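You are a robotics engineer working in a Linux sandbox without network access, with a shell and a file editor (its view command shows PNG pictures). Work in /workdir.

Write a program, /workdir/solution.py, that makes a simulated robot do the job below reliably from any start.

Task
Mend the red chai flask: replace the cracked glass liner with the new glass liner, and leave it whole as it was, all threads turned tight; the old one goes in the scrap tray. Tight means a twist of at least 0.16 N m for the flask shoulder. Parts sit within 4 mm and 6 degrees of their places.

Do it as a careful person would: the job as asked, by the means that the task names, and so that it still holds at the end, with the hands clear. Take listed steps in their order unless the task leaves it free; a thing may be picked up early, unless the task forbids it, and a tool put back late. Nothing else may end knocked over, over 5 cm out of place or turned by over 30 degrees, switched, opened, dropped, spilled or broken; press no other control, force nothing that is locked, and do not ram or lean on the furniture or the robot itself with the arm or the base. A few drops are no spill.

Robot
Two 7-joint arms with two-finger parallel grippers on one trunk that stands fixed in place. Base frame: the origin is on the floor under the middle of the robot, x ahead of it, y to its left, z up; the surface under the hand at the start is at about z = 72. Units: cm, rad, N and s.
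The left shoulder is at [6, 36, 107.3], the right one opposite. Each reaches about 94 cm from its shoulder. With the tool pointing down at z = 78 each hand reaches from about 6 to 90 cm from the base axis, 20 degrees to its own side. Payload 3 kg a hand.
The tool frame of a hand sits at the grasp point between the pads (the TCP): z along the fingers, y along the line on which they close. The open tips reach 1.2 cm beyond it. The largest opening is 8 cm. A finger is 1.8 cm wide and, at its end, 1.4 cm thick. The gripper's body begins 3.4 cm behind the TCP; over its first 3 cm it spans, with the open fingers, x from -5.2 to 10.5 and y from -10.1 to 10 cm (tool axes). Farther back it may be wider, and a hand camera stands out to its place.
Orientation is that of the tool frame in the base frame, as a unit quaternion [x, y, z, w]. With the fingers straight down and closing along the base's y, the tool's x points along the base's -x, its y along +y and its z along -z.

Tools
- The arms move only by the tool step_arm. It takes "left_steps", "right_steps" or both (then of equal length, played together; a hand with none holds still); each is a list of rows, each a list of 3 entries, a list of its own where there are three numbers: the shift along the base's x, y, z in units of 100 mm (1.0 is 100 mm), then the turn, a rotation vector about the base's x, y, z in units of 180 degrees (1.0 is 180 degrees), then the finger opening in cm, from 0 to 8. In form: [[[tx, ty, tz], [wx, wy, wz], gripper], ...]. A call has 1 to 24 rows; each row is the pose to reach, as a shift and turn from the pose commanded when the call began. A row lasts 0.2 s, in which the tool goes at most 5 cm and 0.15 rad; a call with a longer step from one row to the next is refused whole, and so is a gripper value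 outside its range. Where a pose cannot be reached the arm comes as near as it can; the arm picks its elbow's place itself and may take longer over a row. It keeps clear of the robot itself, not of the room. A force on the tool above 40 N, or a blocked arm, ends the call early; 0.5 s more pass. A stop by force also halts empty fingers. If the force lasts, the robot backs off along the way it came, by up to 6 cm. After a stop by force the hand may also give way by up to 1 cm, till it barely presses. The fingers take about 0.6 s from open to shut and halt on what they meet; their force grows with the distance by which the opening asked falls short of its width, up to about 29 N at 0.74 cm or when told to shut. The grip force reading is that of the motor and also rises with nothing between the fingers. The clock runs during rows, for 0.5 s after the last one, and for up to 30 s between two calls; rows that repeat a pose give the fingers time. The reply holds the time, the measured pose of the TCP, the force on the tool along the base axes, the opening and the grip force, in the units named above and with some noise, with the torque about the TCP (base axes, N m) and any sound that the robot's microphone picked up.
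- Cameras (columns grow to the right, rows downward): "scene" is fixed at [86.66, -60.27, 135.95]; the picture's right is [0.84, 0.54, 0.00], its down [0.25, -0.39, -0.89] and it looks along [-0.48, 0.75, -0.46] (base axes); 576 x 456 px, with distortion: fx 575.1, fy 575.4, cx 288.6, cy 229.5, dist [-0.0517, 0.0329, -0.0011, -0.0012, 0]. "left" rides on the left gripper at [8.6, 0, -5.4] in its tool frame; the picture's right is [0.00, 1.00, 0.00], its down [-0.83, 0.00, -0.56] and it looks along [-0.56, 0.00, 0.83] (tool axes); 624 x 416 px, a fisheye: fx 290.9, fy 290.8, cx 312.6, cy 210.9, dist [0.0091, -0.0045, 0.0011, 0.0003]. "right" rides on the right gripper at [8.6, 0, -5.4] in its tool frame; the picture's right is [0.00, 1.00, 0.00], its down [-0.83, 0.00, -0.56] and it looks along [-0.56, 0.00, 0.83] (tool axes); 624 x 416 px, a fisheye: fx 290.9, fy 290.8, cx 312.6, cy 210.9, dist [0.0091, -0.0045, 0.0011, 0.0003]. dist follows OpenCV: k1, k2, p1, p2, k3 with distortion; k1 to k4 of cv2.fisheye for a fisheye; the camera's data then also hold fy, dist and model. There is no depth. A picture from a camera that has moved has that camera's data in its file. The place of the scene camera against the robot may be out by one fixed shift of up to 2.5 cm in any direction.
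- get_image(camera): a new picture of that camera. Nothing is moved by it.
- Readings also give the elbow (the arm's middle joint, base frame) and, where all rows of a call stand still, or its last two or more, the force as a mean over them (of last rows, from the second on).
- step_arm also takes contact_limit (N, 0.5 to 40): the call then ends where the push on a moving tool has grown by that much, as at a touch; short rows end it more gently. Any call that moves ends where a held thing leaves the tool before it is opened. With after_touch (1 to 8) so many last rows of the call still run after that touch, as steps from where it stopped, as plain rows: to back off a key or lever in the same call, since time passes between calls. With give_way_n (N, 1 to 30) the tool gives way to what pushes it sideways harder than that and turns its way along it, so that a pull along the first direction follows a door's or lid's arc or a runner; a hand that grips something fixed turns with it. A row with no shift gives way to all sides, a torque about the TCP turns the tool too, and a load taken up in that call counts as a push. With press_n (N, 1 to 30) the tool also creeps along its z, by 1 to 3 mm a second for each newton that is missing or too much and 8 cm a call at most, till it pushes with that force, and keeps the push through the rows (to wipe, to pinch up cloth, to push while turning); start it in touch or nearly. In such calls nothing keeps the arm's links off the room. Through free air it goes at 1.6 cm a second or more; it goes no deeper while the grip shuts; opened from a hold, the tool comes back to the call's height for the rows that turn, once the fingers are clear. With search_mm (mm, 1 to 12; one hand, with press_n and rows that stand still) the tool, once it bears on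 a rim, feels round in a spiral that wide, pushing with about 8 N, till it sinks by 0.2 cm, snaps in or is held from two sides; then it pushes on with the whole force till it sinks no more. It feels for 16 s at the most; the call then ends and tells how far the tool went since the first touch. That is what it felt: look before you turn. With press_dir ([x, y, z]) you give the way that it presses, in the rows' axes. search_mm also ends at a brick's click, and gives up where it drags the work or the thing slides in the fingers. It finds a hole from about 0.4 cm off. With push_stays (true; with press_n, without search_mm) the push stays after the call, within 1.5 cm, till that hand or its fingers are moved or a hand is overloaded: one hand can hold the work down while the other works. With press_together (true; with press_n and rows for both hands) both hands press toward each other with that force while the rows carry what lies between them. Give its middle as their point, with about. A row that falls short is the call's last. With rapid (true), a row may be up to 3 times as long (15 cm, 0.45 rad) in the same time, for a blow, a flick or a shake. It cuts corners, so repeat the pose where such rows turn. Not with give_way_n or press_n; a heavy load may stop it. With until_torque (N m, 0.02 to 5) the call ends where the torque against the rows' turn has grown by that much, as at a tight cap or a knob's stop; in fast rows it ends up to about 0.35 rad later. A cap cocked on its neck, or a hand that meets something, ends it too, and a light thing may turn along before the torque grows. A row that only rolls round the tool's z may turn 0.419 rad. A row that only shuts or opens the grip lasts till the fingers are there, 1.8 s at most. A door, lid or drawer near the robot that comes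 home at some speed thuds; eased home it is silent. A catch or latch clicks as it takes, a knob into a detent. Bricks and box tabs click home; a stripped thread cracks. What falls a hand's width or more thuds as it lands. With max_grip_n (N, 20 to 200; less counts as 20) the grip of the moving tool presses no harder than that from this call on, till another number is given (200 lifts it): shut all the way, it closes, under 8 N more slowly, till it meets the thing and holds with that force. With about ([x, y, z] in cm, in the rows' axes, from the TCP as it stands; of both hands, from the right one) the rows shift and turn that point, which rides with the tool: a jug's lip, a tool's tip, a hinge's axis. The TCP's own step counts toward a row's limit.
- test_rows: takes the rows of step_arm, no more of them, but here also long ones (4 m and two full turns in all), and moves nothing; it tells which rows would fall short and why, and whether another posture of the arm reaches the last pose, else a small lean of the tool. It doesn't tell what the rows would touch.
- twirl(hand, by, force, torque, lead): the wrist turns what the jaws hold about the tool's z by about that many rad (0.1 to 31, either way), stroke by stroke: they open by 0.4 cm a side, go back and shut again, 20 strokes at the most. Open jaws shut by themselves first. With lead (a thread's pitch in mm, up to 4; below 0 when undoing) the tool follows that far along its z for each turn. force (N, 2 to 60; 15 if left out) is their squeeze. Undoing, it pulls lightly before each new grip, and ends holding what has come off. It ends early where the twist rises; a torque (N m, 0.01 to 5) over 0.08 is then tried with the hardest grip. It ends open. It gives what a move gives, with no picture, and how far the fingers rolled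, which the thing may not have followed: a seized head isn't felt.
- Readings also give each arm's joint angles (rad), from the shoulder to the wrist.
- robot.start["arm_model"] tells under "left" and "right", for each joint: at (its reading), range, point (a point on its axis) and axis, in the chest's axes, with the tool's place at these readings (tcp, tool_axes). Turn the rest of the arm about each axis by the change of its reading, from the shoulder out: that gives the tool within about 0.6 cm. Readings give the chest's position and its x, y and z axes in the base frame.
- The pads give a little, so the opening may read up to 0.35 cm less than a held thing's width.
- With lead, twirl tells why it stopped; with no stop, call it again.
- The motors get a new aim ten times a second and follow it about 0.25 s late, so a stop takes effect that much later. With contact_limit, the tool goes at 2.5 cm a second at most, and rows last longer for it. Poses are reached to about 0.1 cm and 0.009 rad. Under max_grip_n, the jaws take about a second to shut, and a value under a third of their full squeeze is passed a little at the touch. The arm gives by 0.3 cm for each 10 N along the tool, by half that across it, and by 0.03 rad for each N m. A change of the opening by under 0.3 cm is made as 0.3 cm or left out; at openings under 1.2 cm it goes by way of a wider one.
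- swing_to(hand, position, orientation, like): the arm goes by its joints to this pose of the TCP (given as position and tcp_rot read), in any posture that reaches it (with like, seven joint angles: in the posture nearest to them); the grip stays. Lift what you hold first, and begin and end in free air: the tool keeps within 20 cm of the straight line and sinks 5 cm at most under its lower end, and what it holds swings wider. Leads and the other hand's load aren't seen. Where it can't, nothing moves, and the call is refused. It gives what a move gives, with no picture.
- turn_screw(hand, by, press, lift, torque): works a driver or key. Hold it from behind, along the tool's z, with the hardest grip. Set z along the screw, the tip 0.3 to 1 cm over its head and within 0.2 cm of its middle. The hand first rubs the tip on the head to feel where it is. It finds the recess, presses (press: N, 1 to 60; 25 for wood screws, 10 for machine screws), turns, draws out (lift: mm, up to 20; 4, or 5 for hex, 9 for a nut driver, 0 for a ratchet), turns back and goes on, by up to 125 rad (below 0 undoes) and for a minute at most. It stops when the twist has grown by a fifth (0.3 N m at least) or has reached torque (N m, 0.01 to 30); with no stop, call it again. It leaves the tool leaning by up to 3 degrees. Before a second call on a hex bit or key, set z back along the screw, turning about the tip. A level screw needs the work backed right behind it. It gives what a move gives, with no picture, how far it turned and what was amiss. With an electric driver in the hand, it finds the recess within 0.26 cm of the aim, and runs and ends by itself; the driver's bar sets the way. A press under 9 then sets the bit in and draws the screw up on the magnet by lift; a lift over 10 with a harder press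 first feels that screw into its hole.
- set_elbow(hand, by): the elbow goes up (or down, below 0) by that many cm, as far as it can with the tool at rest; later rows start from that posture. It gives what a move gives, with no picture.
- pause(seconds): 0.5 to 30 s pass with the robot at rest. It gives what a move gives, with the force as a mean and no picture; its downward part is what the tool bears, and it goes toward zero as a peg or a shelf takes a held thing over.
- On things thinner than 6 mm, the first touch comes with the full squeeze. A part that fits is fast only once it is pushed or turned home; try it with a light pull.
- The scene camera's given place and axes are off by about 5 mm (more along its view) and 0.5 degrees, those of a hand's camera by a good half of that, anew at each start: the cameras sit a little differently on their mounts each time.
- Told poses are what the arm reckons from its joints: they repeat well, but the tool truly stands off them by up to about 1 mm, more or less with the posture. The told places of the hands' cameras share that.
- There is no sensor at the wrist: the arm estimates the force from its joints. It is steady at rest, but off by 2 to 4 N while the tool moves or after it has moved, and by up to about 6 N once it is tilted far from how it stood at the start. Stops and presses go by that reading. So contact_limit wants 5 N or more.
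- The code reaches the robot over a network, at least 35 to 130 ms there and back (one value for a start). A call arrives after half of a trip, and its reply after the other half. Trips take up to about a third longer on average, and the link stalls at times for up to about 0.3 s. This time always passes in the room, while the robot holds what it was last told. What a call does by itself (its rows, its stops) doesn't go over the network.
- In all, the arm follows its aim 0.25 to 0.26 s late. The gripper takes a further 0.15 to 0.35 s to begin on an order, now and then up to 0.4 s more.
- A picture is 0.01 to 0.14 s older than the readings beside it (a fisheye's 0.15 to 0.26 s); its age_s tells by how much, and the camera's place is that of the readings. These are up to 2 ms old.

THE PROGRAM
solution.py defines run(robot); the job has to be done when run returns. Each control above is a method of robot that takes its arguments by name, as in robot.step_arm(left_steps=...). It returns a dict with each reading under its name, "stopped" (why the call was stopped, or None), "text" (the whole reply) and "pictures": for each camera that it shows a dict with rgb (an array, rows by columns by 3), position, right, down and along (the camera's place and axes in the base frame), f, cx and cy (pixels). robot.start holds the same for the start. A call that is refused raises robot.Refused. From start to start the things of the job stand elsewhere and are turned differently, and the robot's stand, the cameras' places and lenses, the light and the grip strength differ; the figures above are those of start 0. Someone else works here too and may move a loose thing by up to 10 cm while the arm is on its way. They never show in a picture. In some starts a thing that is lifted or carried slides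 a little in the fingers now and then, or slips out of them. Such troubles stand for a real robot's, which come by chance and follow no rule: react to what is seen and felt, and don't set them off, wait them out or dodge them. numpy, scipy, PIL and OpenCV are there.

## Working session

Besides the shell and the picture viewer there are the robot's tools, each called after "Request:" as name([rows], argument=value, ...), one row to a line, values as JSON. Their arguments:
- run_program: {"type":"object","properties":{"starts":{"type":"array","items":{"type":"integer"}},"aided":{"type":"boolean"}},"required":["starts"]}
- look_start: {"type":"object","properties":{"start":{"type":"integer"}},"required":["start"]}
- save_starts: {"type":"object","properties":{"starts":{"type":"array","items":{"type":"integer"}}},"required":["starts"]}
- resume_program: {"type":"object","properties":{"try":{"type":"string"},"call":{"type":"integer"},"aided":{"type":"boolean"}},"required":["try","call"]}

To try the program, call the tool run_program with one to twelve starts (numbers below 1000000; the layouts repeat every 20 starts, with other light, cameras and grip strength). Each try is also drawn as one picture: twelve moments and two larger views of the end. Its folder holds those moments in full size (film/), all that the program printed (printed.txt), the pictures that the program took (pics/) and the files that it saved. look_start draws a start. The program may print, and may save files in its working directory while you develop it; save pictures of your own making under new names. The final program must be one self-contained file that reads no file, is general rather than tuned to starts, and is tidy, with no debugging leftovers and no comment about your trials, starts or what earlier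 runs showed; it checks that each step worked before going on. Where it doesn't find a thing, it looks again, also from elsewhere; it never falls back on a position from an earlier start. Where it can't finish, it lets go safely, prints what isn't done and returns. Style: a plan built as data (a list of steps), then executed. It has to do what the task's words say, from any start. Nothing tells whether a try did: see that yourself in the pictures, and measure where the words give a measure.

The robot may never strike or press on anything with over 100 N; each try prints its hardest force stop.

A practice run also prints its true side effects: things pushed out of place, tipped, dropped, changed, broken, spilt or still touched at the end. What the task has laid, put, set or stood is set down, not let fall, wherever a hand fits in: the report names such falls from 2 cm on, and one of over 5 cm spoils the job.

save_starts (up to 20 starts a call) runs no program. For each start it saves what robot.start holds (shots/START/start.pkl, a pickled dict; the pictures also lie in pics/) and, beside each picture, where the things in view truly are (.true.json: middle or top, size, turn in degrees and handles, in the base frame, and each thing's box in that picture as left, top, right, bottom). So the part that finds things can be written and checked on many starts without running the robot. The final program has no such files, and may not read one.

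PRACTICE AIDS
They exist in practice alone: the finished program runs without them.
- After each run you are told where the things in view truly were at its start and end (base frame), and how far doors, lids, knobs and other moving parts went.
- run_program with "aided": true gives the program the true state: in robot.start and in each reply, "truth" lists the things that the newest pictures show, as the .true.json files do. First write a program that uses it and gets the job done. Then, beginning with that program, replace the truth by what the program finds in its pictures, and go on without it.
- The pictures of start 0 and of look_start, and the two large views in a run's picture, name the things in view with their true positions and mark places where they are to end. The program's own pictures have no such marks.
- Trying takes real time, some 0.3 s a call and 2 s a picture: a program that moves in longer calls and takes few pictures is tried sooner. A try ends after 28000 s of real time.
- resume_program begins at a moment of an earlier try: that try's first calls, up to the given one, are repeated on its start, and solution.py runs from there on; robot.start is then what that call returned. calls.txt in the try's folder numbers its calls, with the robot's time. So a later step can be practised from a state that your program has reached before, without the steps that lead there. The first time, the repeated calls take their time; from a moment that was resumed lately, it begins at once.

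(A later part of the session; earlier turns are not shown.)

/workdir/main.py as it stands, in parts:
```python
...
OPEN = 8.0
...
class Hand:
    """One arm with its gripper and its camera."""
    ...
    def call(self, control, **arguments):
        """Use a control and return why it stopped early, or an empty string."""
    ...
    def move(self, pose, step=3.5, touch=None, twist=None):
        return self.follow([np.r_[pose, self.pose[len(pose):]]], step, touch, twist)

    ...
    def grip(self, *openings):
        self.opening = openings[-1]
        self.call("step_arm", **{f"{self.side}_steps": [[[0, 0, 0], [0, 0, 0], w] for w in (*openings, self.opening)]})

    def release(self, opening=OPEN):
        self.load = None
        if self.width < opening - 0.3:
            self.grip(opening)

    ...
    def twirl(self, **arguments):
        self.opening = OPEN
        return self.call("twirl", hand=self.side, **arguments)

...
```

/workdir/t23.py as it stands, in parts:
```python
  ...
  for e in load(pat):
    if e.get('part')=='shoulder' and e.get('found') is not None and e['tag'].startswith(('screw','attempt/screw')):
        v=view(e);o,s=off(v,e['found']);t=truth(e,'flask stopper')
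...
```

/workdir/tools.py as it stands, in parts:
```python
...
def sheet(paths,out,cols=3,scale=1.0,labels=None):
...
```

View /workdir/runs/053_start103/film.png

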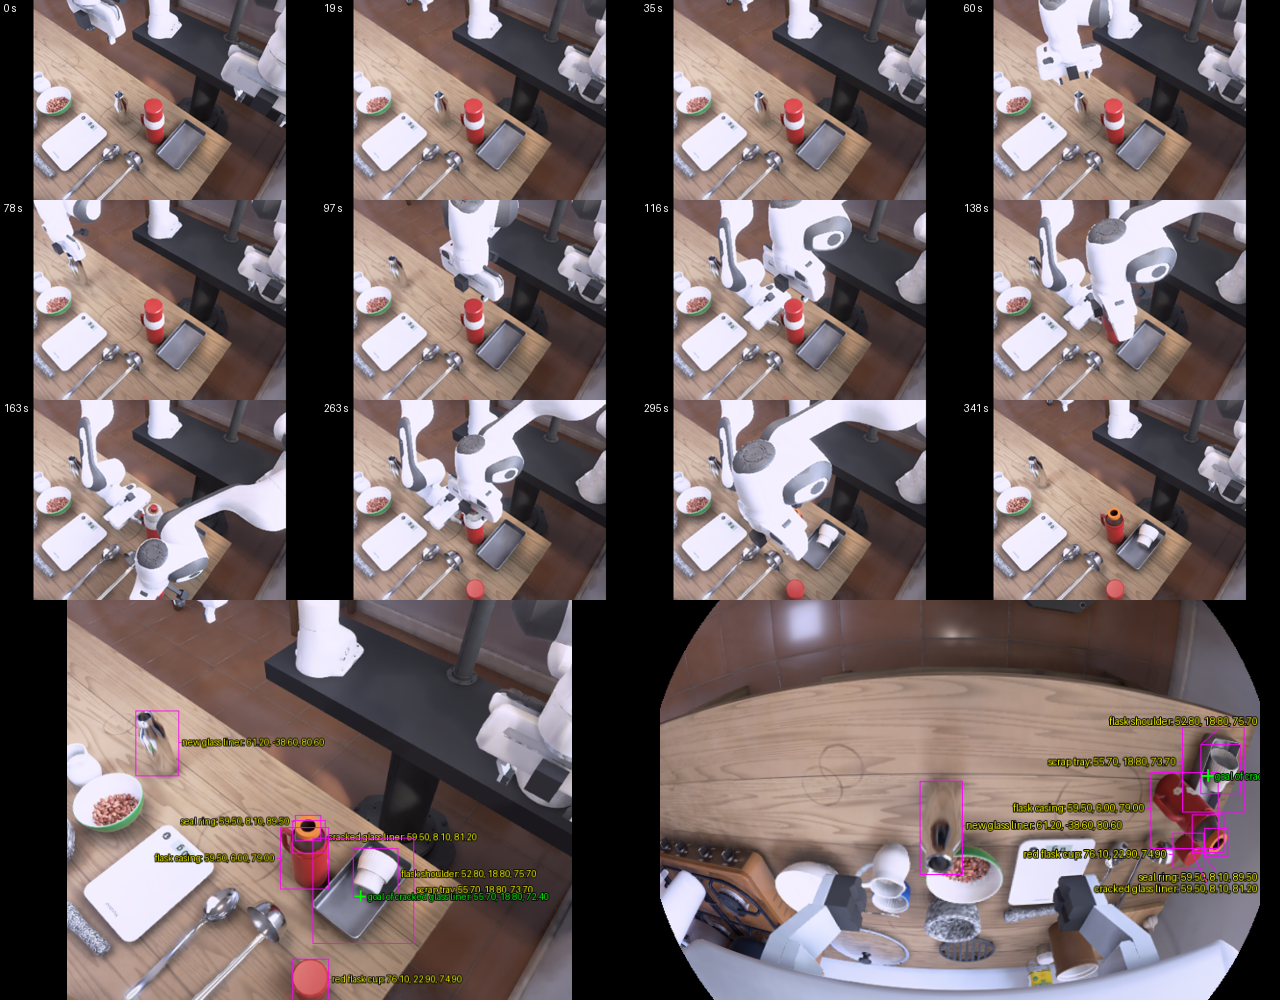

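```bash
cd /workdir; sed -n 92,146p runs/053_start103/calls.txt | tr '\n' ';'; echo; ls runs/053_start103/pics | tr '\n' ' '; echo; cat mk.sh; cat dbg.py; cat tools.py; cat x.py
```

```text
92 172.0 s step_arm;93 174.8 s step_arm;94 177.5 s step_arm;95 179.5 s step_arm;96 248.8 s twirl;97 250.2 s step_arm;98 251.4 s step_arm;99 254.2 s step_arm;100 254.2 s get_image;101 254.5 s get_image;102 255.8 s step_arm;103 255.8 s get_image;104 257.0 s step_arm;105 259.8 s step_arm;106 262.5 s step_arm;107 264.5 s step_arm;108 265.9 s step_arm;109 268.9 s step_arm;110 271.1 s step_arm;111 275.9 s step_arm;112 278.4 s step_arm;113 278.5 s get_image;114 281.4 s step_arm;115 282.9 s step_arm;116 284.1 s step_arm;117 285.1 s step_arm;118 286.8 s step_arm;119 286.9 s get_image;120 290.3 s step_arm;121 290.4 s get_image;122 294.7 s step_arm;123 294.8 s get_image;124 298.2 s step_arm;125 298.3 s get_image;126 302.6 s step_arm;127 302.7 s get_image;128 306.1 s step_arm;129 306.2 s get_image;130 310.6 s step_arm;131 310.6 s get_image;132 314.1 s step_arm;133 314.1 s get_image;134 318.5 s step_arm;135 318.6 s get_image;136 322.1 s step_arm;137 322.2 s get_image;138 326.5 s step_arm;139 327.9 s step_arm;140 329.5 s step_arm;141 334.9 s step_arm;142 336.3 s step_arm;143 337.9 s step_arm;144 340.9 s step_arm;
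000_left.json 000_left.png 000_right.json 000_right.png 000_scene.json 000_scene.png 002_left.json 002_left.png 005_left.json 005_left.png 009_right.json 009_right.png 011_right.json 011_right.png 015_right.json 015_right.png 018_right.json 018_right.png 020_right.json 020_right.png 024_left.json 024_left.png 027_left.json 027_left.png 029_left.json 029_left.png 035_right.json 035_right.png 036_right.json 036_right.png 038_right.json 038_right.png 045_right.json 045_right.png 049_right.json 049_right.png 057_right.json 057_right.png 061_right.json 061_right.png 068_left.json 068_left.png 072_left.json 072_left.png 073_left.json 073_left.png 075_left.json 075_left.png 081_left.json 081_left.png 098_left.json 098_left.png 107_left.json 107_left.png 110_left.json 110_left.png 111_left.json 111_left.png 113_left.json 113_left.png 124_left.json 124_left.png 125_left.json 125_left.png 127_left.json 127_left.png 139_left.json 139_left.png 145_left.json 145_left.png 147_left.json 147_left.png 150_left.json 150_left.png 152_left.json 152_left.png 154_left.json 154_left.png 156_left.json 156_left.png 159_left.json 159_left.png 161_left.json 161_left.png 163_left.json 163_left.png 165_left.json 165_left.png 
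#!/bin/bash
cat main.py dbg.py "$@" > solution.py && python3 -c "import ast;ast.parse(open('solution.py').read())"


# ================= debug wrapper (not part of the final program)
import pickle as _pk, sys as _sys, traceback as _tb
_NAMES = {"casing": "flask casing", "cup": "red flask cup", "shoulder": "flask shoulder", "seal ring": "seal ring",
          "cracked liner": "cracked glass liner", "new liner": "new glass liner"}
_L = dict(lines=[], pics=[], n=0, t=0, truth={})
def _log(*a):
    _L['lines'].append(f"{_L['n']:3d} {_L['t']:6.1f} " + ' '.join(str(x) for x in a))
def _f(v, k=2):
    return 'None' if v is None else '[' + ' '.join(f'{x:.{k}f}' for x in np.ravel(v)) + ']'
def _true_top(part, truth):
    for t in truth or []:
        if t['name'] == _NAMES[part.name]:
            c = np.array(t['centre'], float); c[2] = t['foot_top_z'][1]
            if part.name == 'casing': c[:2] -= 2.0 * heading(t['yaw'])
            return c
def _stack():
    f = _sys._getframe(2); out = []
    while f:
        if isinstance(f.f_locals.get('self'), Job) and not f.f_code.co_name.startswith('<'): out.append(f.f_code.co_name)
        f = f.f_back
    return '/'.join(out[::-1])
class _Spy:
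    def __init__(s, r): s.r = r; s.start = r.start; s.Refused = r.Refused; s.last = dict(r.start)
    def __getattr__(s, name):
        def call(**kw):
            rep = getattr(s.r, name)(**kw); _L['n'] += 1; s.last.update(rep); _L['t'] = s.last['time_s']
            if name == 'get_image':
                h = kw['camera']; pic = rep['pictures'][h]; truth = rep.get('truth') or []
                _L['pics'].append(dict(n=_L['n'], hand=h, tag=_stack(), truth=truth, pic={k: v for k, v in pic.items() if k != 'rgb'},
                                       pos=s.last.get(h + '_position'), rot=s.last.get(h + '_tcp_rot'), width=s.last.get(h + '_gripper_width')))
                _L['now'] = truth
                for t in truth:
                    o = _L['truth'].get(t['name'])
                    if o and 'centre' in t and (np.linalg.norm(np.array(o['centre']) - t['centre']) > 0.25 or abs(o.get('tilt', 0) - t.get('tilt', 0)) > 1):
                        _log('      T', t['name'], o['centre'], '->', t['centre'], 'yaw', t.get('yaw'), 'tilt', t.get('tilt'))
                        _L['truth'][t['name']] = t
                    if not o: _L['truth'][t['name']] = t
            else:
                h = kw.get('hand') or ('left' if 'left_steps' in kw else 'right')
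                extra = {k: v for k, v in kw.items() if not k.endswith('_steps') and k != 'hand'}
                said = [l for l in rep['text'].split('\n') if not l.startswith(('left', 'right', 'chest', 'time', 'stopped', 'stops so far'))]
                _log(_stack(), h[0], '' if name == 'step_arm' else name, _f(rep[h + '_position']), 'w', rep[h + '_gripper_width'], rep[h + '_grip_force'],
                     'F', _f(rep[h + '_ft_force'], 0), extra or '', ('STOP ' + rep['stopped'][:90]) if rep['stopped'] else '', said or '')
            return rep
        return call
_locate = locate
def locate(view, part, near, reach):
    p = _locate(view, part, near, reach); t = _true_top(part, _L.get('now'))
    e = _L['pics'][-1]; e['part'] = part.name; e['near'] = near; e['reach'] = reach; e['found'] = p
    _log('   locate', part.name, _f(p), 'err', _f(None if p is None or t is None else p - t),
         'sup %.2f' % (0 if p is None else rim_support(view, part, np.r_[p, 0, 0][None])[0]))
    return p
_look = Hand.look
def _look2(self):
    v = _look(self); _L['pics'][-1].update(shift=self.camera_shift.copy(), load=self.load and self.load.name)
    return v
_call = Hand.call
def _call2(self, control, **kw):
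    try:
        return _call(self, control, **kw)
    finally:
        if self.load and _SPY_LOAD:
            _L['extra'] = _L.get('extra', 0) + 1
            _look2(self); _L['pics'][-1]['spy'] = True
            t = _true_top(self.load, _L.get('now')); tt = [x for x in _L.get('now') or [] if x['name'] == _NAMES[self.load.name]]
            if t is not None:
                off = t - self.position - self.rotation.apply(self.held_by.top)
                if np.linalg.norm(off) > 0.3 or tt[0]['tilt'] > 1: _log('   INHAND', self.load.name, _f(off), 'tilt', tt[0]['tilt'])
Hand.call = _call2
_SPY_LOAD = False
_pose_for = Hand.pose_for
def _pose_for2(self, place, yaw):
    g = _pose_for(self, place, yaw); t = _true_top(self.load, _L.get('now')); tt = [x for x in _L.get('now') or [] if x['name'] == _NAMES[self.load.name]]
    est = attitude(*g[3:]).inv().apply(place - g[:3]) - self.held_by.top
    off = None if t is None else self.rotation.inv().apply(t - self.position) - self.held_by.top
    if est.any() and np.linalg.norm(est) > 0.01 or g[4] != 90 or off is not None and (np.linalg.norm(off) > 0.3 or tt[0]['tilt'] > 1):
        _log('   INHAND', self.load.name, 'est', _f(est), 'pitch %.1f' % g[4], 'true', _f(off), 'tilt', tt and tt[0]['tilt'])
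    return g
Hand.pose_for = _pose_for2
Hand.look = _look2
_RESUME = None
_STATES = []
_PARTS = {p.name: p for p in (CASING, CUP, SHOULDER, RING, OLD_LINER, NEW_LINER)}
def _save(job, name):
    d = {k: v for k, v in vars(job).items() if k not in ('left', 'right', 'stack', 'loose')}
    _STATES.append(dict(step=name, n=_L['n'], d=d, stack=[p.name for p in job.stack], loose={p.name: v for p, v in job.loose.items()},
                        hands={h.side: (h.camera_shift.copy(), h.opening) for h in (job.left, job.right)}))
def _load(job, st):
    vars(job).update(st['d']); job.stack = [_PARTS[n] for n in st['stack']]; job.loose = {_PARTS[n]: v for n, v in st['loose'].items()}
    if isinstance(job.tray, list): job.tray = tuple(job.tray)
    for h in (job.left, job.right): h.camera_shift, h.opening = st['hands'][h.side]
    _L['n'] = st['n']
def _wrap(name, step):
    def f(job, *a):
        if _L.get('state'): _load(job, _L.pop('state'))
        _save(job, name); _log('=====', name); step(job, *a)
    return f
_run = run
def run(robot):
    import time; t0 = time.time()
    if _RESUME:
        st = [x for x in _pk.load(open(_RESUME[0] + '/states.pkl', 'rb')) if x['n'] == _RESUME[1]][-1]
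        _L['state'] = st
        if len(_RESUME) == 2: PLAN[:] = PLAN[[p[0] for p in PLAN].index(st['step']):]
    PLAN[:] = [(p[0], _wrap(p[0], p[1]), *p[2:]) for p in PLAN]
    try:
        _run(_Spy(robot))
    except Exception:
        _tb.print_exc(file=_sys.stdout)
    finally:
        _log('real time', round(time.time() - t0), 'cpu', round(time.process_time()))
        open('log.txt', 'w').write('\n'.join(_L['lines']) + '\n')
        _pk.dump(_L['pics'], open('pics.pkl', 'wb')); _pk.dump(_STATES, open('states.pkl', 'wb'))
import cv2,numpy as np,sys
def sheet(paths,out,cols=3,scale=1.0,labels=None):
    ims=[cv2.imread(p) if isinstance(p,str) else p for p in paths]
    ims=[cv2.resize(i,None,fx=scale,fy=scale,interpolation=cv2.INTER_CUBIC if scale>1 else cv2.INTER_AREA) for i in ims]
    h=max(i.shape[0] for i in ims);w=max(i.shape[1] for i in ims)
    rows=(len(ims)+cols-1)//cols
    S=np.zeros((rows*h,cols*w,3),np.uint8)
    for k,i in enumerate(ims):
        i=i.copy()
        l=labels[k] if labels else (paths[k][-28:] if isinstance(paths[k],str) else str(k))
        cv2.putText(i,l,(4,14),0,0.45,(0,0,0),3);cv2.putText(i,l,(4,14),0,0.45,(0,255,255),1)
        S[k//cols*h:k//cols*h+i.shape[0],k%cols*w:k%cols*w+i.shape[1]]=i
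    cv2.imwrite(out,S)
_RESUME=('/workdir/runs/034_start68', 89, 'own')
def _t(hand, tag):
    hand.look()
    print('   ',tag, np.round(hand.pose,1), 'w', hand.width, [(t['name'][6:9], t['centre'], t['yaw'], t['tilt']) for t in _L['now'] if t['name'] in ('flask casing','flask shoulder')])
def test(job):
    hand=job.left
    job.grasp(hand,SHOULDER); hand.twirl(by=0.8 - THREAD_TURN, force=25, lead=-THREAD_PITCH_MM); job.count_unscrewed(); _t(hand,'twirled')
    for d in ((0,0),(0.25,0),(0,0.25),(-0.3,0),(0,-0.3),(0.2,0.2)):
        job.grasp(hand,SHOULDER); hand.release(); hand.move(hand.position+[*d,0])
        job.turn_free(hand); _t(hand,f'turned {d}')
        z=hand.position[2]; ok=hand.move_z(z+1.2,step=0.15,touch=10); _t(hand,f'lift {ok}')
        if ok: hand.load=SHOULDER; hand.first_seen=None; job.lower(hand,job.loose[SHOULDER],hand.pose[3]); hand.release()
PLAN[:]=[('t',test)]
```

```bash
cd /workdir; for s in 102 111 104; do echo $s; grep -n twirl runs/053_start$s/calls.txt; done; ls runs/053_start111/film; ls runs/053_start111/pics | tail -60 | grep png | tr '\n' ' '; echo; for f in runs/0[34]*/log.txt; do grep -H "screw_on_shoulder l twirl" $f | sed -e 's/attempt\///' | cut -c1-420 | tail -2; done | tail -30
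```

```text
102
100:100 245.9 s twirl
364:364 692.4 s twirl
365:365 705.1 s twirl
111
97:97 241.4 s twirl
348:348 681.2 s twirl
349:349 693.9 s twirl
104
98:98 252.5 s twirl
349:349 699.9 s twirl
350:350 712.9 s twirl
00_0s.png
01_25s.png
02_59s.png
03_84s.png
04_115s.png
05_147s.png
06_255s.png
07_318s.png
08_396s.png
09_494s.png
10_609s.png
11_798s.png
332_left.png 341_left.png 342_left.png 344_left.png 348_left.png 349_left.png 351_left.png 357_left.png 368_left.png 377_left.png 378_left.png 379_left.png 380_left.png 381_left.png 382_left.png 384_left.png 395_left.png 396_left.png 397_left.png 398_left.png 401_left.png 403_left.png 408_left.png 422_left.png 430_left.png 431_left.png 438_left.png 446_left.png 449_left.png 452_left.png 
runs/040_start73/log.txt:346  711.3 screw_on_shoulder l twirl [49.54 3.15 90.91] w 6.97 0.1 F [0 1 1] {'by': 20, 'force': 20, 'lead': 4, 'torque': 0.25} STOP the twist at the wrist rose to the torque asked for ['fingers rolled: 12.392', 'strokes: 6']
runs/040_start73/log.txt:347  724.1 screw_on_shoulder l twirl [49.59 3.19 90.89] w 6.95 0.2 F [-0 1 1] {'by': 8, 'force': 20, 'lead': 4, 'torque': 0.25} STOP the twist at the wrist rose to the torque asked for ['fingers rolled: 0.017', 'strokes: 2']
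runs/040_start74/log.txt:328  625.9 screw_on_shoulder l twirl [54.52 3.13 90.97] w 6.96 0.1 F [-0 0 3] {'by': 20, 'force': 20, 'lead': 4, 'torque': 0.25} STOP the twist at the wrist rose to the torque asked for ['fingers rolled: 12.235', 'strokes: 6']
runs/040_start74/log.txt:329  638.6 screw_on_shoulder l twirl [54.54 3.12 90.97] w 6.96 0.1 F [0 -1 2] {'by': 8, 'force': 20, 'lead': 4, 'torque': 0.25} STOP the twist at the wrist rose to the torque asked for ['fingers rolled: 0.035', 'strokes: 2']
runs/040_start75/log.txt:314  615.8 screw_on_shoulder l twirl [54.77 13.05 90.93] w 6.98 0.0 F [0 1 2] {'by': 20, 'force': 20, 'lead': 4, 'torque': 0.25} STOP the twist at the wrist rose to the torque asked for ['fingers rolled: 12.497', 'strokes: 6']
runs/040_start75/log.txt:315  628.4 screw_on_shoulder l twirl [54.83 13.09 90.89] w 6.98 0.0 F [1 -0 2] {'by': 8, 'force': 20, 'lead': 4, 'torque': 0.25} STOP the twist at the wrist rose to the torque asked for ['fingers rolled: 0.035', 'strokes: 2']
runs/040_start76/log.txt:373  722.2 screw_on_shoulder l twirl [44.42 2.94 90.92] w 6.98 0.0 F [0 0 -0] {'by': 20, 'force': 20, 'lead': 4, 'torque': 0.25} STOP the twist at the wrist rose to the torque asked for ['fingers rolled: 12.392', 'strokes: 6']
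runs/040_start76/log.txt:374  735.0 screw_on_shoulder l twirl [44.44 2.89 90.94] w 6.98 0.1 F [-0 -2 0] {'by': 8, 'force': 20, 'lead': 4, 'torque': 0.25} STOP the twist at the wrist rose to the torque asked for ['fingers rolled: 0.035', 'strokes: 2']
runs/040_start77/log.txt:344  674.2 screw_on_shoulder l twirl [44.68 13.02 90.98] w 6.92 0.0 F [-0 0 1] {'by': 20, 'force': 20, 'lead': 4, 'torque': 0.25} STOP the twist at the wrist rose to the torque asked for ['fingers rolled: 12.409', 'strokes: 6']
runs/040_start77/log.txt:345  686.8 screw_on_shoulder l twirl [44.74 13.00 91.01] w 6.9 0.1 F [-0 -0 -0] {'by': 8, 'force': 20, 'lead': 4, 'torque': 0.25} STOP the twist at the wrist rose to the torque asked for ['fingers rolled: 0.035', 'strokes: 2']
runs/040_start78/log.txt:327  651.9 screw_on_shoulder l twirl [54.53 2.92 91.05] w 6.99 0.0 F [1 0 0] {'by': 20, 'force': 20, 'lead': 4, 'torque': 0.25} STOP the twist at the wrist rose to the torque asked for ['fingers rolled: 12.217', 'strokes: 6']
runs/040_start78/log.txt:328  664.0 screw_on_shoulder l twirl [54.56 2.88 91.08] w 6.99 0.0 F [-0 -0 -0] {'by': 8, 'force': 20, 'lead': 4, 'torque': 0.25} STOP the twist at the wrist rose to the torque asked for ['fingers rolled: 0.017', 'strokes: 2']
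runs/040_start79/log.txt:346  688.8 screw_on_shoulder l twirl [44.44 7.89 90.98] w 6.95 0.1 F [-0 -3 -1] {'by': 20, 'force': 20, 'lead': 4, 'torque': 0.25} STOP the twist at the wrist rose to the torque asked for ['fingers rolled: 12.147', 'strokes: 6']
runs/040_start79/log.txt:347  701.6 screw_on_shoulder l twirl [44.48 7.89 90.94] w 6.93 0.0 F [-0 -1 -1] {'by': 8, 'force': 20, 'lead': 4, 'torque': 0.25} STOP the twist at the wrist rose to the torque asked for ['fingers rolled: 0.017', 'strokes: 2']
runs/040_start80/log.txt:343  680.7 screw_on_shoulder l twirl [59.54 2.93 90.88] w 6.96 0.1 F [1 -1 -0] {'by': 20, 'force': 20, 'lead': 4, 'torque': 0.25} STOP the twist at the wrist rose to the torque asked for ['fingers rolled: 12.479', 'strokes: 6']
runs/040_start80/log.txt:344  693.8 screw_on_shoulder l twirl [59.69 3.00 90.85] w 6.96 0.1 F [0 -2 1] {'by': 8, 'force': 20, 'lead': 4, 'torque': 0.25} STOP the twist at the wrist rose to the torque asked for ['fingers rolled: 0.017', 'strokes: 2']
runs/040_start81/log.txt:321  643.2 screw_on_shoulder l twirl [49.36 3.00 91.03] w 6.99 0.1 F [1 0 -1] {'by': 20, 'force': 20, 'lead': 4, 'torque': 0.25} STOP the twist at the wrist rose to the torque asked for ['fingers rolled: 12.392', 'strokes: 6']
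runs/040_start81/log.txt:322  655.9 screw_on_shoulder l twirl [49.39 3.02 91.04] w 6.99 0.0 F [1 -0 0] {'by': 8, 'force': 20, 'lead': 4, 'torque': 0.25} STOP the twist at the wrist rose to the torque asked for ['fingers rolled: 0.035', 'strokes: 2']
runs/040_start82/log.txt:321  669.1 screw_on_shoulder l twirl [59.67 12.87 91.13] w 6.96 0.0 F [0 0 1] {'by': 20, 'force': 20, 'lead': 4, 'torque': 0.25} STOP the twist at the wrist rose to the torque asked for ['fingers rolled: 12.497', 'strokes: 6']
runs/040_start82/log.txt:322  681.8 screw_on_shoulder l twirl [59.73 12.80 91.14] w 6.94 0.0 F [-0 0 1] {'by': 8, 'force': 20, 'lead': 4, 'torque': 0.25} STOP the twist at the wrist rose to the torque asked for ['fingers rolled: 0.035', 'strokes: 2']
runs/040_start83/log.txt:335  667.9 screw_on_shoulder l twirl [59.56 7.97 90.77] w 6.71 0.0 F [-1 1 -0] {'by': 20, 'force': 20, 'lead': 4, 'torque': 0.25} STOP the twist at the wrist rose to the torque asked for ['fingers rolled: 12.497', 'strokes: 6']
runs/040_start83/log.txt:336  680.7 screw_on_shoulder l twirl [59.67 7.94 90.84] w 6.7 0.0 F [0 1 1] {'by': 8, 'force': 20, 'lead': 4, 'torque': 0.25} STOP the twist at the wrist rose to the torque asked for ['fingers rolled: 0.035', 'strokes: 2']
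runs/041_start65/log.txt:352  682.9 screw_on_shoulder l twirl [44.04 2.87 90.90] w 6.95 0.1 F [-1 -1 -0] {'by': 20, 'force': 20, 'lead': 4, 'torque': 0.25} STOP the twist at the wrist rose to the torque asked for ['fingers rolled: 12.392', 'strokes: 6']
runs/041_start65/log.txt:353  695.1 screw_on_shoulder l twirl [44.07 2.87 90.90] w 6.97 0.0 F [0 -0 -1] {'by': 8, 'force': 20, 'lead': 4, 'torque': 0.25} STOP the twist at the wrist rose to the torque asked for ['fingers rolled: 0.035', 'strokes: 2']
runs/042_start65/log.txt:423  767.6 screw_on_shoulder l twirl [44.29 2.90 90.99] w 6.97 0.0 F [1 -0 -1] {'by': 20, 'force': 20, 'lead': 4, 'torque': 0.25} STOP the twist at the wrist rose to the torque asked for ['fingers rolled: 12.409', 'strokes: 6']
runs/042_start65/log.txt:424  779.7 screw_on_shoulder l twirl [44.31 2.91 90.99] w 6.97 0.0 F [-3 -1 -2] {'by': 8, 'force': 20, 'lead': 4, 'torque': 0.25} STOP the twist at the wrist rose to the torque asked for ['fingers rolled: 0.035', 'strokes: 2']
runs/044_start84/log.txt:382  723.8 screw_on_shoulder l twirl [49.57 2.85 91.05] w 6.83 0.1 F [1 -1 -1] {'by': 20, 'force': 20, 'lead': 4, 'torque': 0.25} STOP the twist at the wrist rose to the torque asked for ['fingers rolled: 12.392', 'strokes: 6']
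runs/044_start84/log.txt:383  736.2 screw_on_shoulder l twirl [49.69 2.79 91.16] w 6.81 0.0 F [0 -1 -0] {'by': 8, 'force': 20, 'lead': 4, 'torque': 0.25} STOP the twist at the wrist rose to the torque asked for ['fingers rolled: 0.017', 'strokes: 2']
runs/045_start84/log.txt:363  699.3 screw_on_shoulder l twirl [49.55 3.04 91.02] w 6.9 0.1 F [0 0 -2] {'by': 20, 'force': 20, 'lead': 4, 'torque': 0.25} STOP the twist at the wrist rose to the torque asked for ['fingers rolled: 12.392', 'strokes: 6']
runs/045_start84/log.txt:364  711.9 screw_on_shoulder l twirl [49.66 3.02 91.05] w 6.69 0.1 F [1 0 -1] {'by': 8, 'force': 20, 'lead': 4, 'torque': 0.25} STOP the twist at the wrist rose to the torque asked for ['fingers rolled: 0.035', 'strokes: 2']
```

```bash
cd /workdir; awk '$1>=296 && $1<=356' runs/053_start111/calls.txt | tr '\n' ';'; echo; python - <<'E'
import glob,json,re
from tools import sheet
import cv2
out=[];lab=[]
for s in (111,102,104):
    d=f'runs/053_start{s}'
    calls=[l.split() for l in open(d+'/calls.txt') if l[0].isdigit()]
    gi=[int(c[0]) for c in calls if c[-1]=='get_image']
    tw=[int(c[0]) for c in calls if c[-1]=='twirl']
    pics=sorted(p for p in glob.glob(d+'/pics/*.png') if '/000_' not in p)
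    assert len(pics)==len(gi),(len(pics),len(gi))
    k=max(i for i,n in enumerate(gi) if n<tw[1])
    print(s,[(gi[i],pics[i][-12:]) for i in range(k-14,k+4)])
    for i in (k-10,k-2,k+1):
        im=cv2.imread(pics[i]); out.append(im[60:260,212:412]); lab.append(f'{s} call {gi[i]}')
sheet(out,'tmp/a.png',cols=3,scale=1.8,labels=lab)
E
```

```text
296 560.6 s step_arm;297 561.9 s step_arm;298 563.5 s step_arm;299 564.6 s step_arm;300 566.4 s step_arm;301 567.6 s step_arm;302 567.6 s get_image;303 567.8 s get_image;304 569.1 s step_arm;305 569.2 s get_image;306 570.5 s step_arm;307 573.2 s step_arm;308 574.8 s step_arm;309 574.9 s get_image;310 575.1 s get_image;311 576.3 s step_arm;312 576.4 s get_image;313 577.6 s step_arm;314 580.2 s step_arm;315 583.2 s step_arm;316 585.1 s step_arm;317 585.2 s get_image;318 588.3 s step_arm;319 590.6 s step_arm;320 592.6 s step_arm;321 594.8 s step_arm;322 595.9 s step_arm;323 596.9 s step_arm;324 598.4 s step_arm;325 599.4 s step_arm;326 600.4 s step_arm;327 602.1 s step_arm;328 602.2 s get_image;329 603.9 s step_arm;330 609.2 s step_arm;331 610.4 s step_arm;332 614.4 s step_arm;333 615.7 s step_arm;334 618.7 s step_arm;335 619.9 s step_arm;336 619.9 s get_image;337 620.2 s get_image;338 620.4 s get_image;339 620.5 s get_image;340 620.7 s get_image;341 621.0 s get_image;342 622.2 s step_arm;343 622.3 s get_image;344 623.5 s step_arm;345 626.1 s step_arm;346 628.9 s step_arm;347 630.8 s step_arm;348 681.2 s twirl;349 693.9 s twirl;350 695.1 s step_arm;351 696.4 s step_arm;352 700.8 s step_arm;353 700.9 s get_image;354 701.3 s get_image;355 701.5 s get_image;356 701.7 s get_image;
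111 [(302, '341_left.png'), (303, '342_left.png'), (305, '344_left.png'), (309, '348_left.png'), (310, '349_left.png'), (312, '351_left.png'), (317, '357_left.png'), (328, '368_left.png'), (336, '377_left.png'), (337, '378_left.png'), (338, '379_left.png'), (339, '380_left.png'), (340, '381_left.png'), (341, '382_left.png'), (343, '384_left.png'), (353, '395_left.png'), (354, '396_left.png'), (355, '397_left.png')]
102 [(314, '353_left.png'), (315, '354_left.png'), (317, '356_left.png'), (321, '360_left.png'), (322, '361_left.png'), (324, '364_left.png'), (329, '369_left.png'), (344, '384_left.png'), (352, '393_left.png'), (353, '394_left.png'), (354, '395_left.png'), (355, '396_left.png'), (356, '397_left.png'), (357, '398_left.png'), (359, '400_left.png'), (369, '411_left.png'), (370, '412_left.png'), (371, '413_left.png')]
104 [(292, '331_left.png'), (294, '333_left.png'), (299, '339_left.png'), (300, '340_left.png'), (302, '342_left.png'), (307, '347_left.png'), (324, '365_left.png'), (330, '371_left.png'), (337, '379_left.png'), (338, '380_left.png'), (339, '381_left.png'), (340, '382_left.png'), (341, '383_left.png'), (342, '384_left.png'), (344, '386_left.png'), (354, '397_left.png'), (355, '398_left.png'), (357, '400_left.png')]
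```

View /workdir/tmp/a.png

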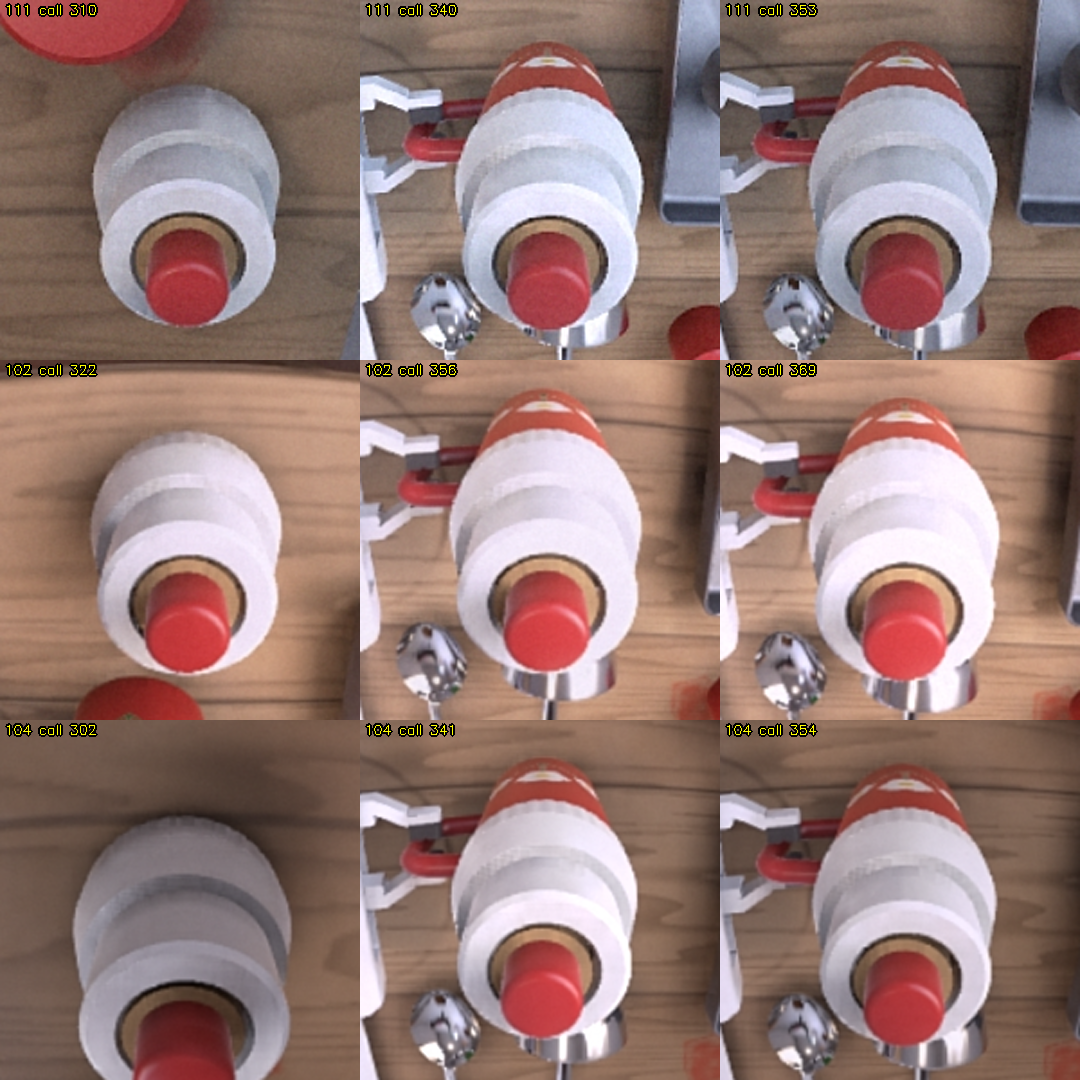

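```bash
cd /workdir; cat > x.py <<'E'
def run(robot):
    readings = dict(robot.start)
    hand = Hand(robot, readings, 'left')
    def t(tag):
        rep = robot.get_image(camera='left')
        print('  ', tag, np.round(hand.pose, 2), 'w', hand.width, 'Tz', readings['left_wrist_torque'][2],
              [(x['name'][6:9], x['centre'], x['yaw'], x['tilt']) for x in rep['truth'] if x['name'] in ('flask casing', 'flask shoulder')])
    def tw(**kw):
        rep = robot.twirl(hand='left', **kw); readings.update(rep); hand.opening = OPEN
        print('twirl', kw, rep['stopped'], [l for l in rep['text'].split('\n') if l.startswith(('fingers', 'strokes', 'heard'))])
    t('start')
    for by in (20, 8):
        tw(by=by, force=20, lead=4, torque=0.25); t('twirled')
    hand.grip(0); t('gripped')
    p = hand.pose
    for k in range(1, 7):
        hand.move([*p[:3], p[3] - 2.5 * k]); hand.call('pause', seconds=0.5); t(f'tighten {2.5*k}')
    hand.move(p[:4]); hand.release(); hand.grip(0); t('regripped')
    p = hand.pose
    for k in range(1, 13):
        hand.move([*p[:3], p[3] + 2.5 * k]); hand.call('pause', seconds=0.5); t(f'undo {2.5*k}')
E
cat main.py x.py > solution.py
```

```text
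(no output)
```

Request:
resume_program(try="053_start111", call=347, aided=true)

```text
start 111: the program ran to its end; ended at 740 s after 65 calls; force stops 0; side effects: cf shoulder is still touched; cf casing is still touched; picture: runs/054_start111/film.png
truly, at the start (base frame, cm): new glass liner middle [41.1, -21.7, 80.6], turned 116.0 degrees; flask shoulder middle [49.5, 3.0, 88.3], turned -90.0 degrees; red flask cup middle [49.5, 3.0, 91.8], turned -90.0 degrees; scrap top [47.5, 16.0, 72.4], turned -90.0 degrees; scrap tray middle [47.5, 16.0, 73.7], turned -90.0 degrees; flask casing middle [49.5, 1.0, 79.0], turned -90.0 degrees; ladle middle [76.0, 5.0, 76.4], turned 180.0 degrees
truly, at the end (base frame, cm): flask stopper middle [49.3, 3.2, 92.3], turned -7.0 degrees; flask shoulder middle [49.3, 3.2, 88.4], turned -6.0 degrees; red flask cup middle [70.1, 16.9, 74.9], turned 180.0 degrees; cracked glass liner middle [47.6, 15.8, 81.0], turned -90.0 degrees; flask casing middle [49.4, 1.2, 79.1], turned -89.0 degrees; scrap tray middle [47.5, 16.0, 73.7], turned -90.0 degrees; ladle middle [76.0, 5.0, 76.4], turned 180.0 degrees; serving spoon middle [76.0, -5.0, 73.1], turned 180.0 degrees; kitchen scale middle [72.5, -20.5, 72.9], turned -90.0 degrees; groundnut bowl middle [67.5, -40.0, 75.4], turned 180.0 degrees; pestle middle [87.5, -22.0, 73.9], turned -85.0 degrees
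truly, parts that move: kitchen scale tare button slides from 0 (shut) to 2 (open) mm: -0 at the start, -0 to -0 on the way, -0 at the end
en 7.5 [  49.69    2.92   91.08 -130.46   90.34] w 5.45 Tz 0.52 [('sho', [49.8, 2.9, 88.4], -45.0, 2), ('cas', [49.8, 1.1, 79.1], -98.0, 2)]
   tighten 10.0 [  49.62    2.88   91.1  -132.71   90.53] w 5.45 Tz 0.84 [('sho', [49.8, 2.9, 88.5], -47.0, 3), ('cas', [49.8, 1.1, 79.1], -100.0, 3)]
   tighten 12.5 [  49.47    2.91   91.06 -136.06   90.43] w 5.48 Tz 0.53 [('sho', [49.8, 3.1, 88.4], -47.0, 3), ('cas', [49.8, 1.2, 79.1], -100.0, 3)]
   tighten 15.0 [  49.57    2.97   91.05 -138.06   90.64] w 5.48 Tz 0.4 [('sho', [49.9, 3.1, 88.4], -47.0, 2), ('cas', [49.9, 1.2, 79.1], -100.0, 2)]
   regripped [  49.2     2.86   90.99 -125.09   91.21] w 5.48 Tz -0.06 [('sho', [49.4, 3.1, 88.3], -36.0, 1), ('cas', [49.5, 1.1, 79.0], -91.0, 1)]
   undo 2.5 [  49.16    2.99   90.99 -122.36   90.95] w 5.48 Tz -0.4 [('sho', [49.4, 3.2, 88.4], -33.0, 1), ('cas', [49.5, 1.2, 79.1], -90.0, 1)]
   undo 5.0 [  49.17    2.96   90.99 -120.     90.79] w 5.48 Tz -0.3 [('sho', [49.4, 3.2, 88.4], -31.0, 1), ('cas', [49.5, 1.1, 79.1], -90.0, 1)]
   undo 7.5 [  49.19    2.82   90.95 -117.74   90.67] w 5.48 Tz -0.18 [('sho', [49.4, 3.1, 88.4], -29.0, 1), ('cas', [49.5, 1.1, 79.0], -90.0, 1)]
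   undo 10.0 [  49.17    2.85   90.95 -115.     90.79] w 5.48 Tz -0.17 [('sho', [49.4, 3.2, 88.4], -26.0, 1), ('cas', [49.5, 1.1, 79.1], -90.0, 1)]
   undo 12.5 [  49.2     2.85   90.95 -112.43   90.79] w 5.48 Tz -0.33 [('sho', [49.4, 3.2, 88.4], -24.0, 1), ('cas', [49.5, 1.1, 79.0], -90.0, 1)]
   undo 15.0 [  49.21    2.85   90.95 -110.11   90.86] w 5.48 Tz -0.17 [('sho', [49.4, 3.2, 88.4], -21.0, 1), ('cas', [49.5, 1.1, 79.1], -90.0, 1)]
   undo 17.5 [  49.24    2.84   90.95 -107.57   90.89] w 5.48 Tz -0.21 [('sho', [49.4, 3.2, 88.4], -19.0, 1), ('cas', [49.5, 1.1, 79.0], -90.0, 1)]
   undo 20.0 [  49.2     2.86   90.96 -104.95   90.87] w 5.48 Tz -0.14 [('sho', [49.4, 3.2, 88.4], -16.0, 1), ('cas', [49.5, 1.1, 79.1], -90.0, 1)]
   undo 22.5 [  49.18    2.88   90.96 -102.66   90.97] w 5.48 Tz -0.14 [('sho', [49.3, 3.2, 88.4], -14.0, 1), ('cas', [49.4, 1.1, 79.1], -90.0, 1)]
   undo 25.0 [  49.22    2.86   90.96 -100.14   90.89] w 5.48 Tz -0.06 [('sho', [49.3, 3.2, 88.4], -12.0, 1), ('cas', [49.4, 1.1, 79.0], -90.0, 1)]
   undo 27.5 [ 49.22   2.87  90.96 -97.54  90.97] w 5.48 Tz -0.05 [('sho', [49.3, 3.2, 88.4], -9.0, 1), ('cas', [49.4, 1.1, 79.1], -90.0, 1)]
   undo 30.0 [ 49.2    2.88  90.97 -94.94  90.81] w 5.48 Tz -0.03 [('sho', [49.3, 3.2, 88.4], -6.0, 1), ('cas', [49.4, 1.2, 79.1], -89.0, 1)]
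```

```bash
cd /workdir; head -12 runs/054_start111/printed.txt
```

```text
   start [49.5   2.97 91.79  0.46 90.  ] w 5.45 Tz -0.09 [('sho', [49.5, 3.0, 89.1], -37.0, 0), ('cas', [49.5, 1.0, 79.0], -90.0, 0)]
twirl {'by': 20, 'force': 20, 'lead': 4, 'torque': 0.25} the twist at the wrist rose to the torque asked for ['fingers rolled: 12.392', 'strokes: 6']
   twirled [  49.41    2.98   90.93 -119.49   90.4 ] w 6.86 Tz -0.25 [('sho', [49.4, 3.0, 88.3], -34.0, 0), ('cas', [49.4, 1.0, 79.0], -89.0, 0)]
twirl {'by': 8, 'force': 20, 'lead': 4, 'torque': 0.25} the twist at the wrist rose to the torque asked for ['fingers rolled: 0.017', 'strokes: 2']
   twirled [  49.51    3.01   90.99 -123.03   90.72] w 6.96 Tz -0.31 [('sho', [49.6, 2.9, 88.3], -39.0, 0), ('cas', [49.6, 0.9, 79.0], -91.0, 0)]
   gripped [  49.55    2.97   91.   -123.03   90.82] w 5.45 Tz -0.4 [('sho', [49.6, 3.0, 88.3], -38.0, 0), ('cas', [49.6, 1.0, 79.0], -91.0, 0)]
   tighten 2.5 [  49.56    3.04   90.99 -124.46   90.83] w 5.45 Tz 0.22 [('sho', [49.6, 3.0, 88.3], -40.0, 0), ('cas', [49.6, 1.0, 79.0], -92.0, 0)]
   tighten 5.0 [  49.72    2.99   90.99 -127.53   90.51] w 5.45 Tz 0.4 [('sho', [49.8, 2.9, 88.3], -43.0, 1), ('cas', [49.7, 1.0, 79.0], -95.0, 1)]
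   tighten 7.5 [  49.69    2.92   91.08 -130.46   90.34] w 5.45 Tz 0.52 [('sho', [49.8, 2.9, 88.4], -45.0, 2), ('cas', [49.8, 1.1, 79.1], -98.0, 2)]
   tighten 10.0 [  49.62    2.88   91.1  -132.71   90.53] w 5.45 Tz 0.84 [('sho', [49.8, 2.9, 88.5], -47.0, 3), ('cas', [49.8, 1.1, 79.1], -100.0, 3)]
   tighten 12.5 [  49.47    2.91   91.06 -136.06   90.43] w 5.48 Tz 0.53 [('sho', [49.8, 3.1, 88.4], -47.0, 3), ('cas', [49.8, 1.2, 79.1], -100.0, 3)]
   tighten 15.0 [  49.57    2.97   91.05 -138.06   90.64] w 5.48 Tz 0.4 [('sho', [49.9, 3.1, 88.4], -47.0, 2), ('cas', [49.9, 1.2, 79.1], -100.0, 2)]
```

```bash
cd /workdir; cat > x.py <<'E'
def run(robot):
    s = robot.start
    print(s['text'][:900])
    rep = robot.get_image(camera='left')
    print([(x['name'], x['centre'], x['tilt'], x['foot_top_z']) for x in rep['truth'] if 'flask' in x['name'] or 'ring' in x['name'] or 'cracked' in x['name']])
    robot.get_image(camera='scene')
E
cat main.py x.py > solution.py
```

```text
(no output)
```

Request:
resume_program(try="053_start103", call=114, aided=true)

```text
start 103: the program ran to its end; ended at 282 s after 2 calls; force stops 0; side effects: cf shoulder is still touched; cf casing is still touched; picture: runs/055_start103/film.png
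truly, at the start (base frame, cm): new glass liner middle [61.6, -7.9, 80.6], turned -165.0 degrees; flask shoulder middle [59.5, 8.0, 88.3], turned -90.0 degrees; red flask cup middle [59.5, 8.0, 91.8], turned -90.0 degrees; scrap top [55.8, 18.8, 72.4], turned -89.0 degrees; flask casing middle [59.5, 6.0, 79.0], turned -90.0 degrees; kitchen scale tare button middle [73.9, -21.0, 73.9], slid to -0.0 (shut 0.0, open 0.2)
truly, at the end (base frame, cm): new glass liner middle [61.2, -38.6, 80.6], turned 135.0 degrees; seal ring middle [59.5, 8.1, 89.5], turned -90.0 degrees; flask stopper middle [59.4, 8.1, 100.5], turned -32.0 degrees; flask shoulder middle [59.5, 8.1, 96.6], turned -32.0 degrees; red flask cup middle [76.1, 22.9, 74.9], turned -164.0 degrees; cracked glass liner middle [59.5, 8.1, 81.2], turned -90.0 degrees; scrap top [55.8, 18.8, 72.4], turned -89.0 degrees; flask casing middle [59.5, 6.0, 79.0], turned -90.0 degrees; scrap tray middle [55.8, 18.8, 73.7], turned -89.0 degrees; ladle middle [86.0, 10.0, 76.4], turned 180.0 degrees; serving spoon middle [86.0, 0.0, 73.1], turned 180.0 degrees; kitchen scale tare button middle [73.9, -21.0, 73.9], slid to -0.0 (shut 0.0, open 0.2); kitchen scale middle [82.5, -15.5, 72.9], turned -90.0 degrees; groundnut bowl middle [77.5, -35.0, 75.4], turned 180.0 degrees; pestle middle [97.5, -17.0, 73.9], turned -85.0 degrees
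truly, parts that move: kitchen scale tare button slides from 0 (shut) to 2 (open) mm: -0 at the start, -0 to -0 on the way, -0 at the end
time_s: 281.4
left_position: [59.42, 8.08, 99.31]
left_tcp_rot: [-0.385, 0.923, 0.0, -0.004]
left_ft_force: [-2.8, -1.8, -2.1]
left_wrist_torque: [0.27, -0.43, -0.22]
left_gripper_width: 5.34
left_grip_force: 19.3
left_joint angles: [0.232, 0.253, 0.264, 1.955, -0.073, 0.946, 1.321]
left_elbow: [20.7, 30.3, 135.9]
right_position: [59.52, 1.2, 79.31]
right_tcp_rot: [0.538, 0.548, 0.449, -0.457]
right_ft_force: [2.5, -2.5, 0.0]
right_wrist_torque: [0.38, 0.2, 0.22]
right_gripper_width: 1.12
right_grip_force: 39.0
right_joint angles: [-0.11, 0.953, 0.522, 1.834, 1.501, 0.948, 0.422]
right_elbow: [36.19, -35.18, 119.8]
left joints allow a turn about the tool's z of: [5.411, -0.698]
chest position: [-0.02, 0.0, 107.31]
chest axes: [[1.0, 0.0, 0.0], [0.0, 1.0, 0.0], [0.0, 0.0, 1.0]]
[('seal ring', [59.5, 8.1, 89.5], 0, [88.9, 90.2]), ('flask stopper', [59.4, 8.1, 100.5], 0, [98.9, 102.2]), ('flask shoulder', [59.5, 8.1, 96.6], 0, [92.9, 100.3]), ('red flask cup', [76.1, 22.9, 74.9], 0, [72.0, 77.9]), ('cracked glass liner', [59.5, 8.1, 81.2], 0, [72.6, 89.8]), ('flask casing', [59.5, 6.0, 79.0], 0, [72.0, 86.0])]
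```

Request:
resume_program(try="053_start103", call=115, aided=true)

```text
start 103: the program ran to its end; ended at 283 s after 2 calls; force stops 0; side effects: cf stopper on the floor; cf casing is still touched; picture: runs/056_start103/film.png
truly, at the start (base frame, cm): new glass liner middle [61.6, -7.9, 80.6], turned -165.0 degrees; flask shoulder middle [59.5, 8.0, 88.3], turned -90.0 degrees; red flask cup middle [59.5, 8.0, 91.8], turned -90.0 degrees; scrap top [55.8, 18.8, 72.4], turned -89.0 degrees; flask casing middle [59.5, 6.0, 79.0], turned -90.0 degrees; kitchen scale tare button middle [73.9, -21.0, 73.9], slid to -0.0 (shut 0.0, open 0.2)
truly, at the end (base frame, cm): new glass liner middle [61.2, -38.6, 80.6], turned 135.0 degrees; seal ring middle [59.5, 8.1, 89.5], turned -90.0 degrees; flask stopper middle [111.3, 57.4, 5.9], turned 146.0 degrees; flask shoulder middle [52.8, 18.7, 75.9], turned 89.0 degrees; red flask cup middle [76.1, 22.9, 74.9], turned -164.0 degrees; cracked glass liner middle [59.5, 8.0, 81.2], turned -90.0 degrees; scrap top [55.7, 18.9, 72.4], turned -89.0 degrees; flask casing middle [59.5, 6.0, 79.0], turned -90.0 degrees; scrap tray middle [55.7, 18.9, 73.7], turned -89.0 degrees; ladle middle [86.0, 10.0, 76.4], turned 180.0 degrees; serving spoon middle [86.0, 0.0, 73.1], turned 180.0 degrees; kitchen scale tare button middle [73.9, -21.0, 73.9], slid to -0.0 (shut 0.0, open 0.2); kitchen scale middle [82.5, -15.5, 72.9], turned -90.0 degrees; groundnut bowl middle [77.5, -35.0, 75.4], turned 180.0 degrees; pestle middle [97.5, -17.0, 73.9], turned -85.0 degrees
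truly, parts that move: kitchen scale tare button slides from 0 (shut) to 2 (open) mm: -0 at the start, -0 to -0 on the way, -0 at the end
time_s: 282.9
left_position: [62.37, 14.84, 99.32]
left_tcp_rot: [-0.262, 0.965, -0.005, -0.001]
left_ft_force: [-2.1, -0.9, 0.3]
left_wrist_torque: [0.1, -0.48, -0.02]
left_gripper_width: 4.84
left_grip_force: 0.0
left_joint angles: [0.127, 0.246, 0.243, 1.963, -0.061, 0.935, 0.93]
left_elbow: [21.1, 32.1, 136.0]
right_position: [59.52, 1.19, 79.31]
right_tcp_rot: [0.538, 0.548, 0.449, -0.457]
right_ft_force: [2.8, -2.5, -0.7]
right_wrist_torque: [0.37, 0.21, 0.24]
right_gripper_width: 1.12
right_grip_force: 39.0
right_joint angles: [-0.11, 0.953, 0.522, 1.834, 1.501, 0.948, 0.422]
right_elbow: [36.19, -35.18, 119.8]
left joints allow a turn about the tool's z of: [5.061, -1.222]
chest position: [-0.02, 0.0, 107.31]
chest axes: [[1.0, -0.0001, 0.0], [0.0001, 1.0, -0.0001], [0.0, 0.0001, 1.0]]
heard: thud
stopped in row 6 (left hand): the held thing left the tool; the commanded pose is n
[('seal ring', [59.5, 8.1, 89.5], 0, [88.9, 90.2]), ('flask stopper', [100.2, 49.0, 36.9], 122, [34.1, 39.6]), ('flask shoulder', [51.3, 20.6, 76.6], 83, [71.0, 82.2]), ('red flask cup', [76.1, 22.9, 74.9], 0, [72.0, 77.9]), ('cracked glass liner', [59.5, 8.0, 81.2], 0, [72.6, 89.8]), ('flask casing', [59.5, 6.0, 79.0], 0, [72.0, 86.0])]
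```

```bash
cd /workdir; cp main.py solution.py; cmp solution.py runs/053_start111/solution.py && echo same
```

```text
same
```

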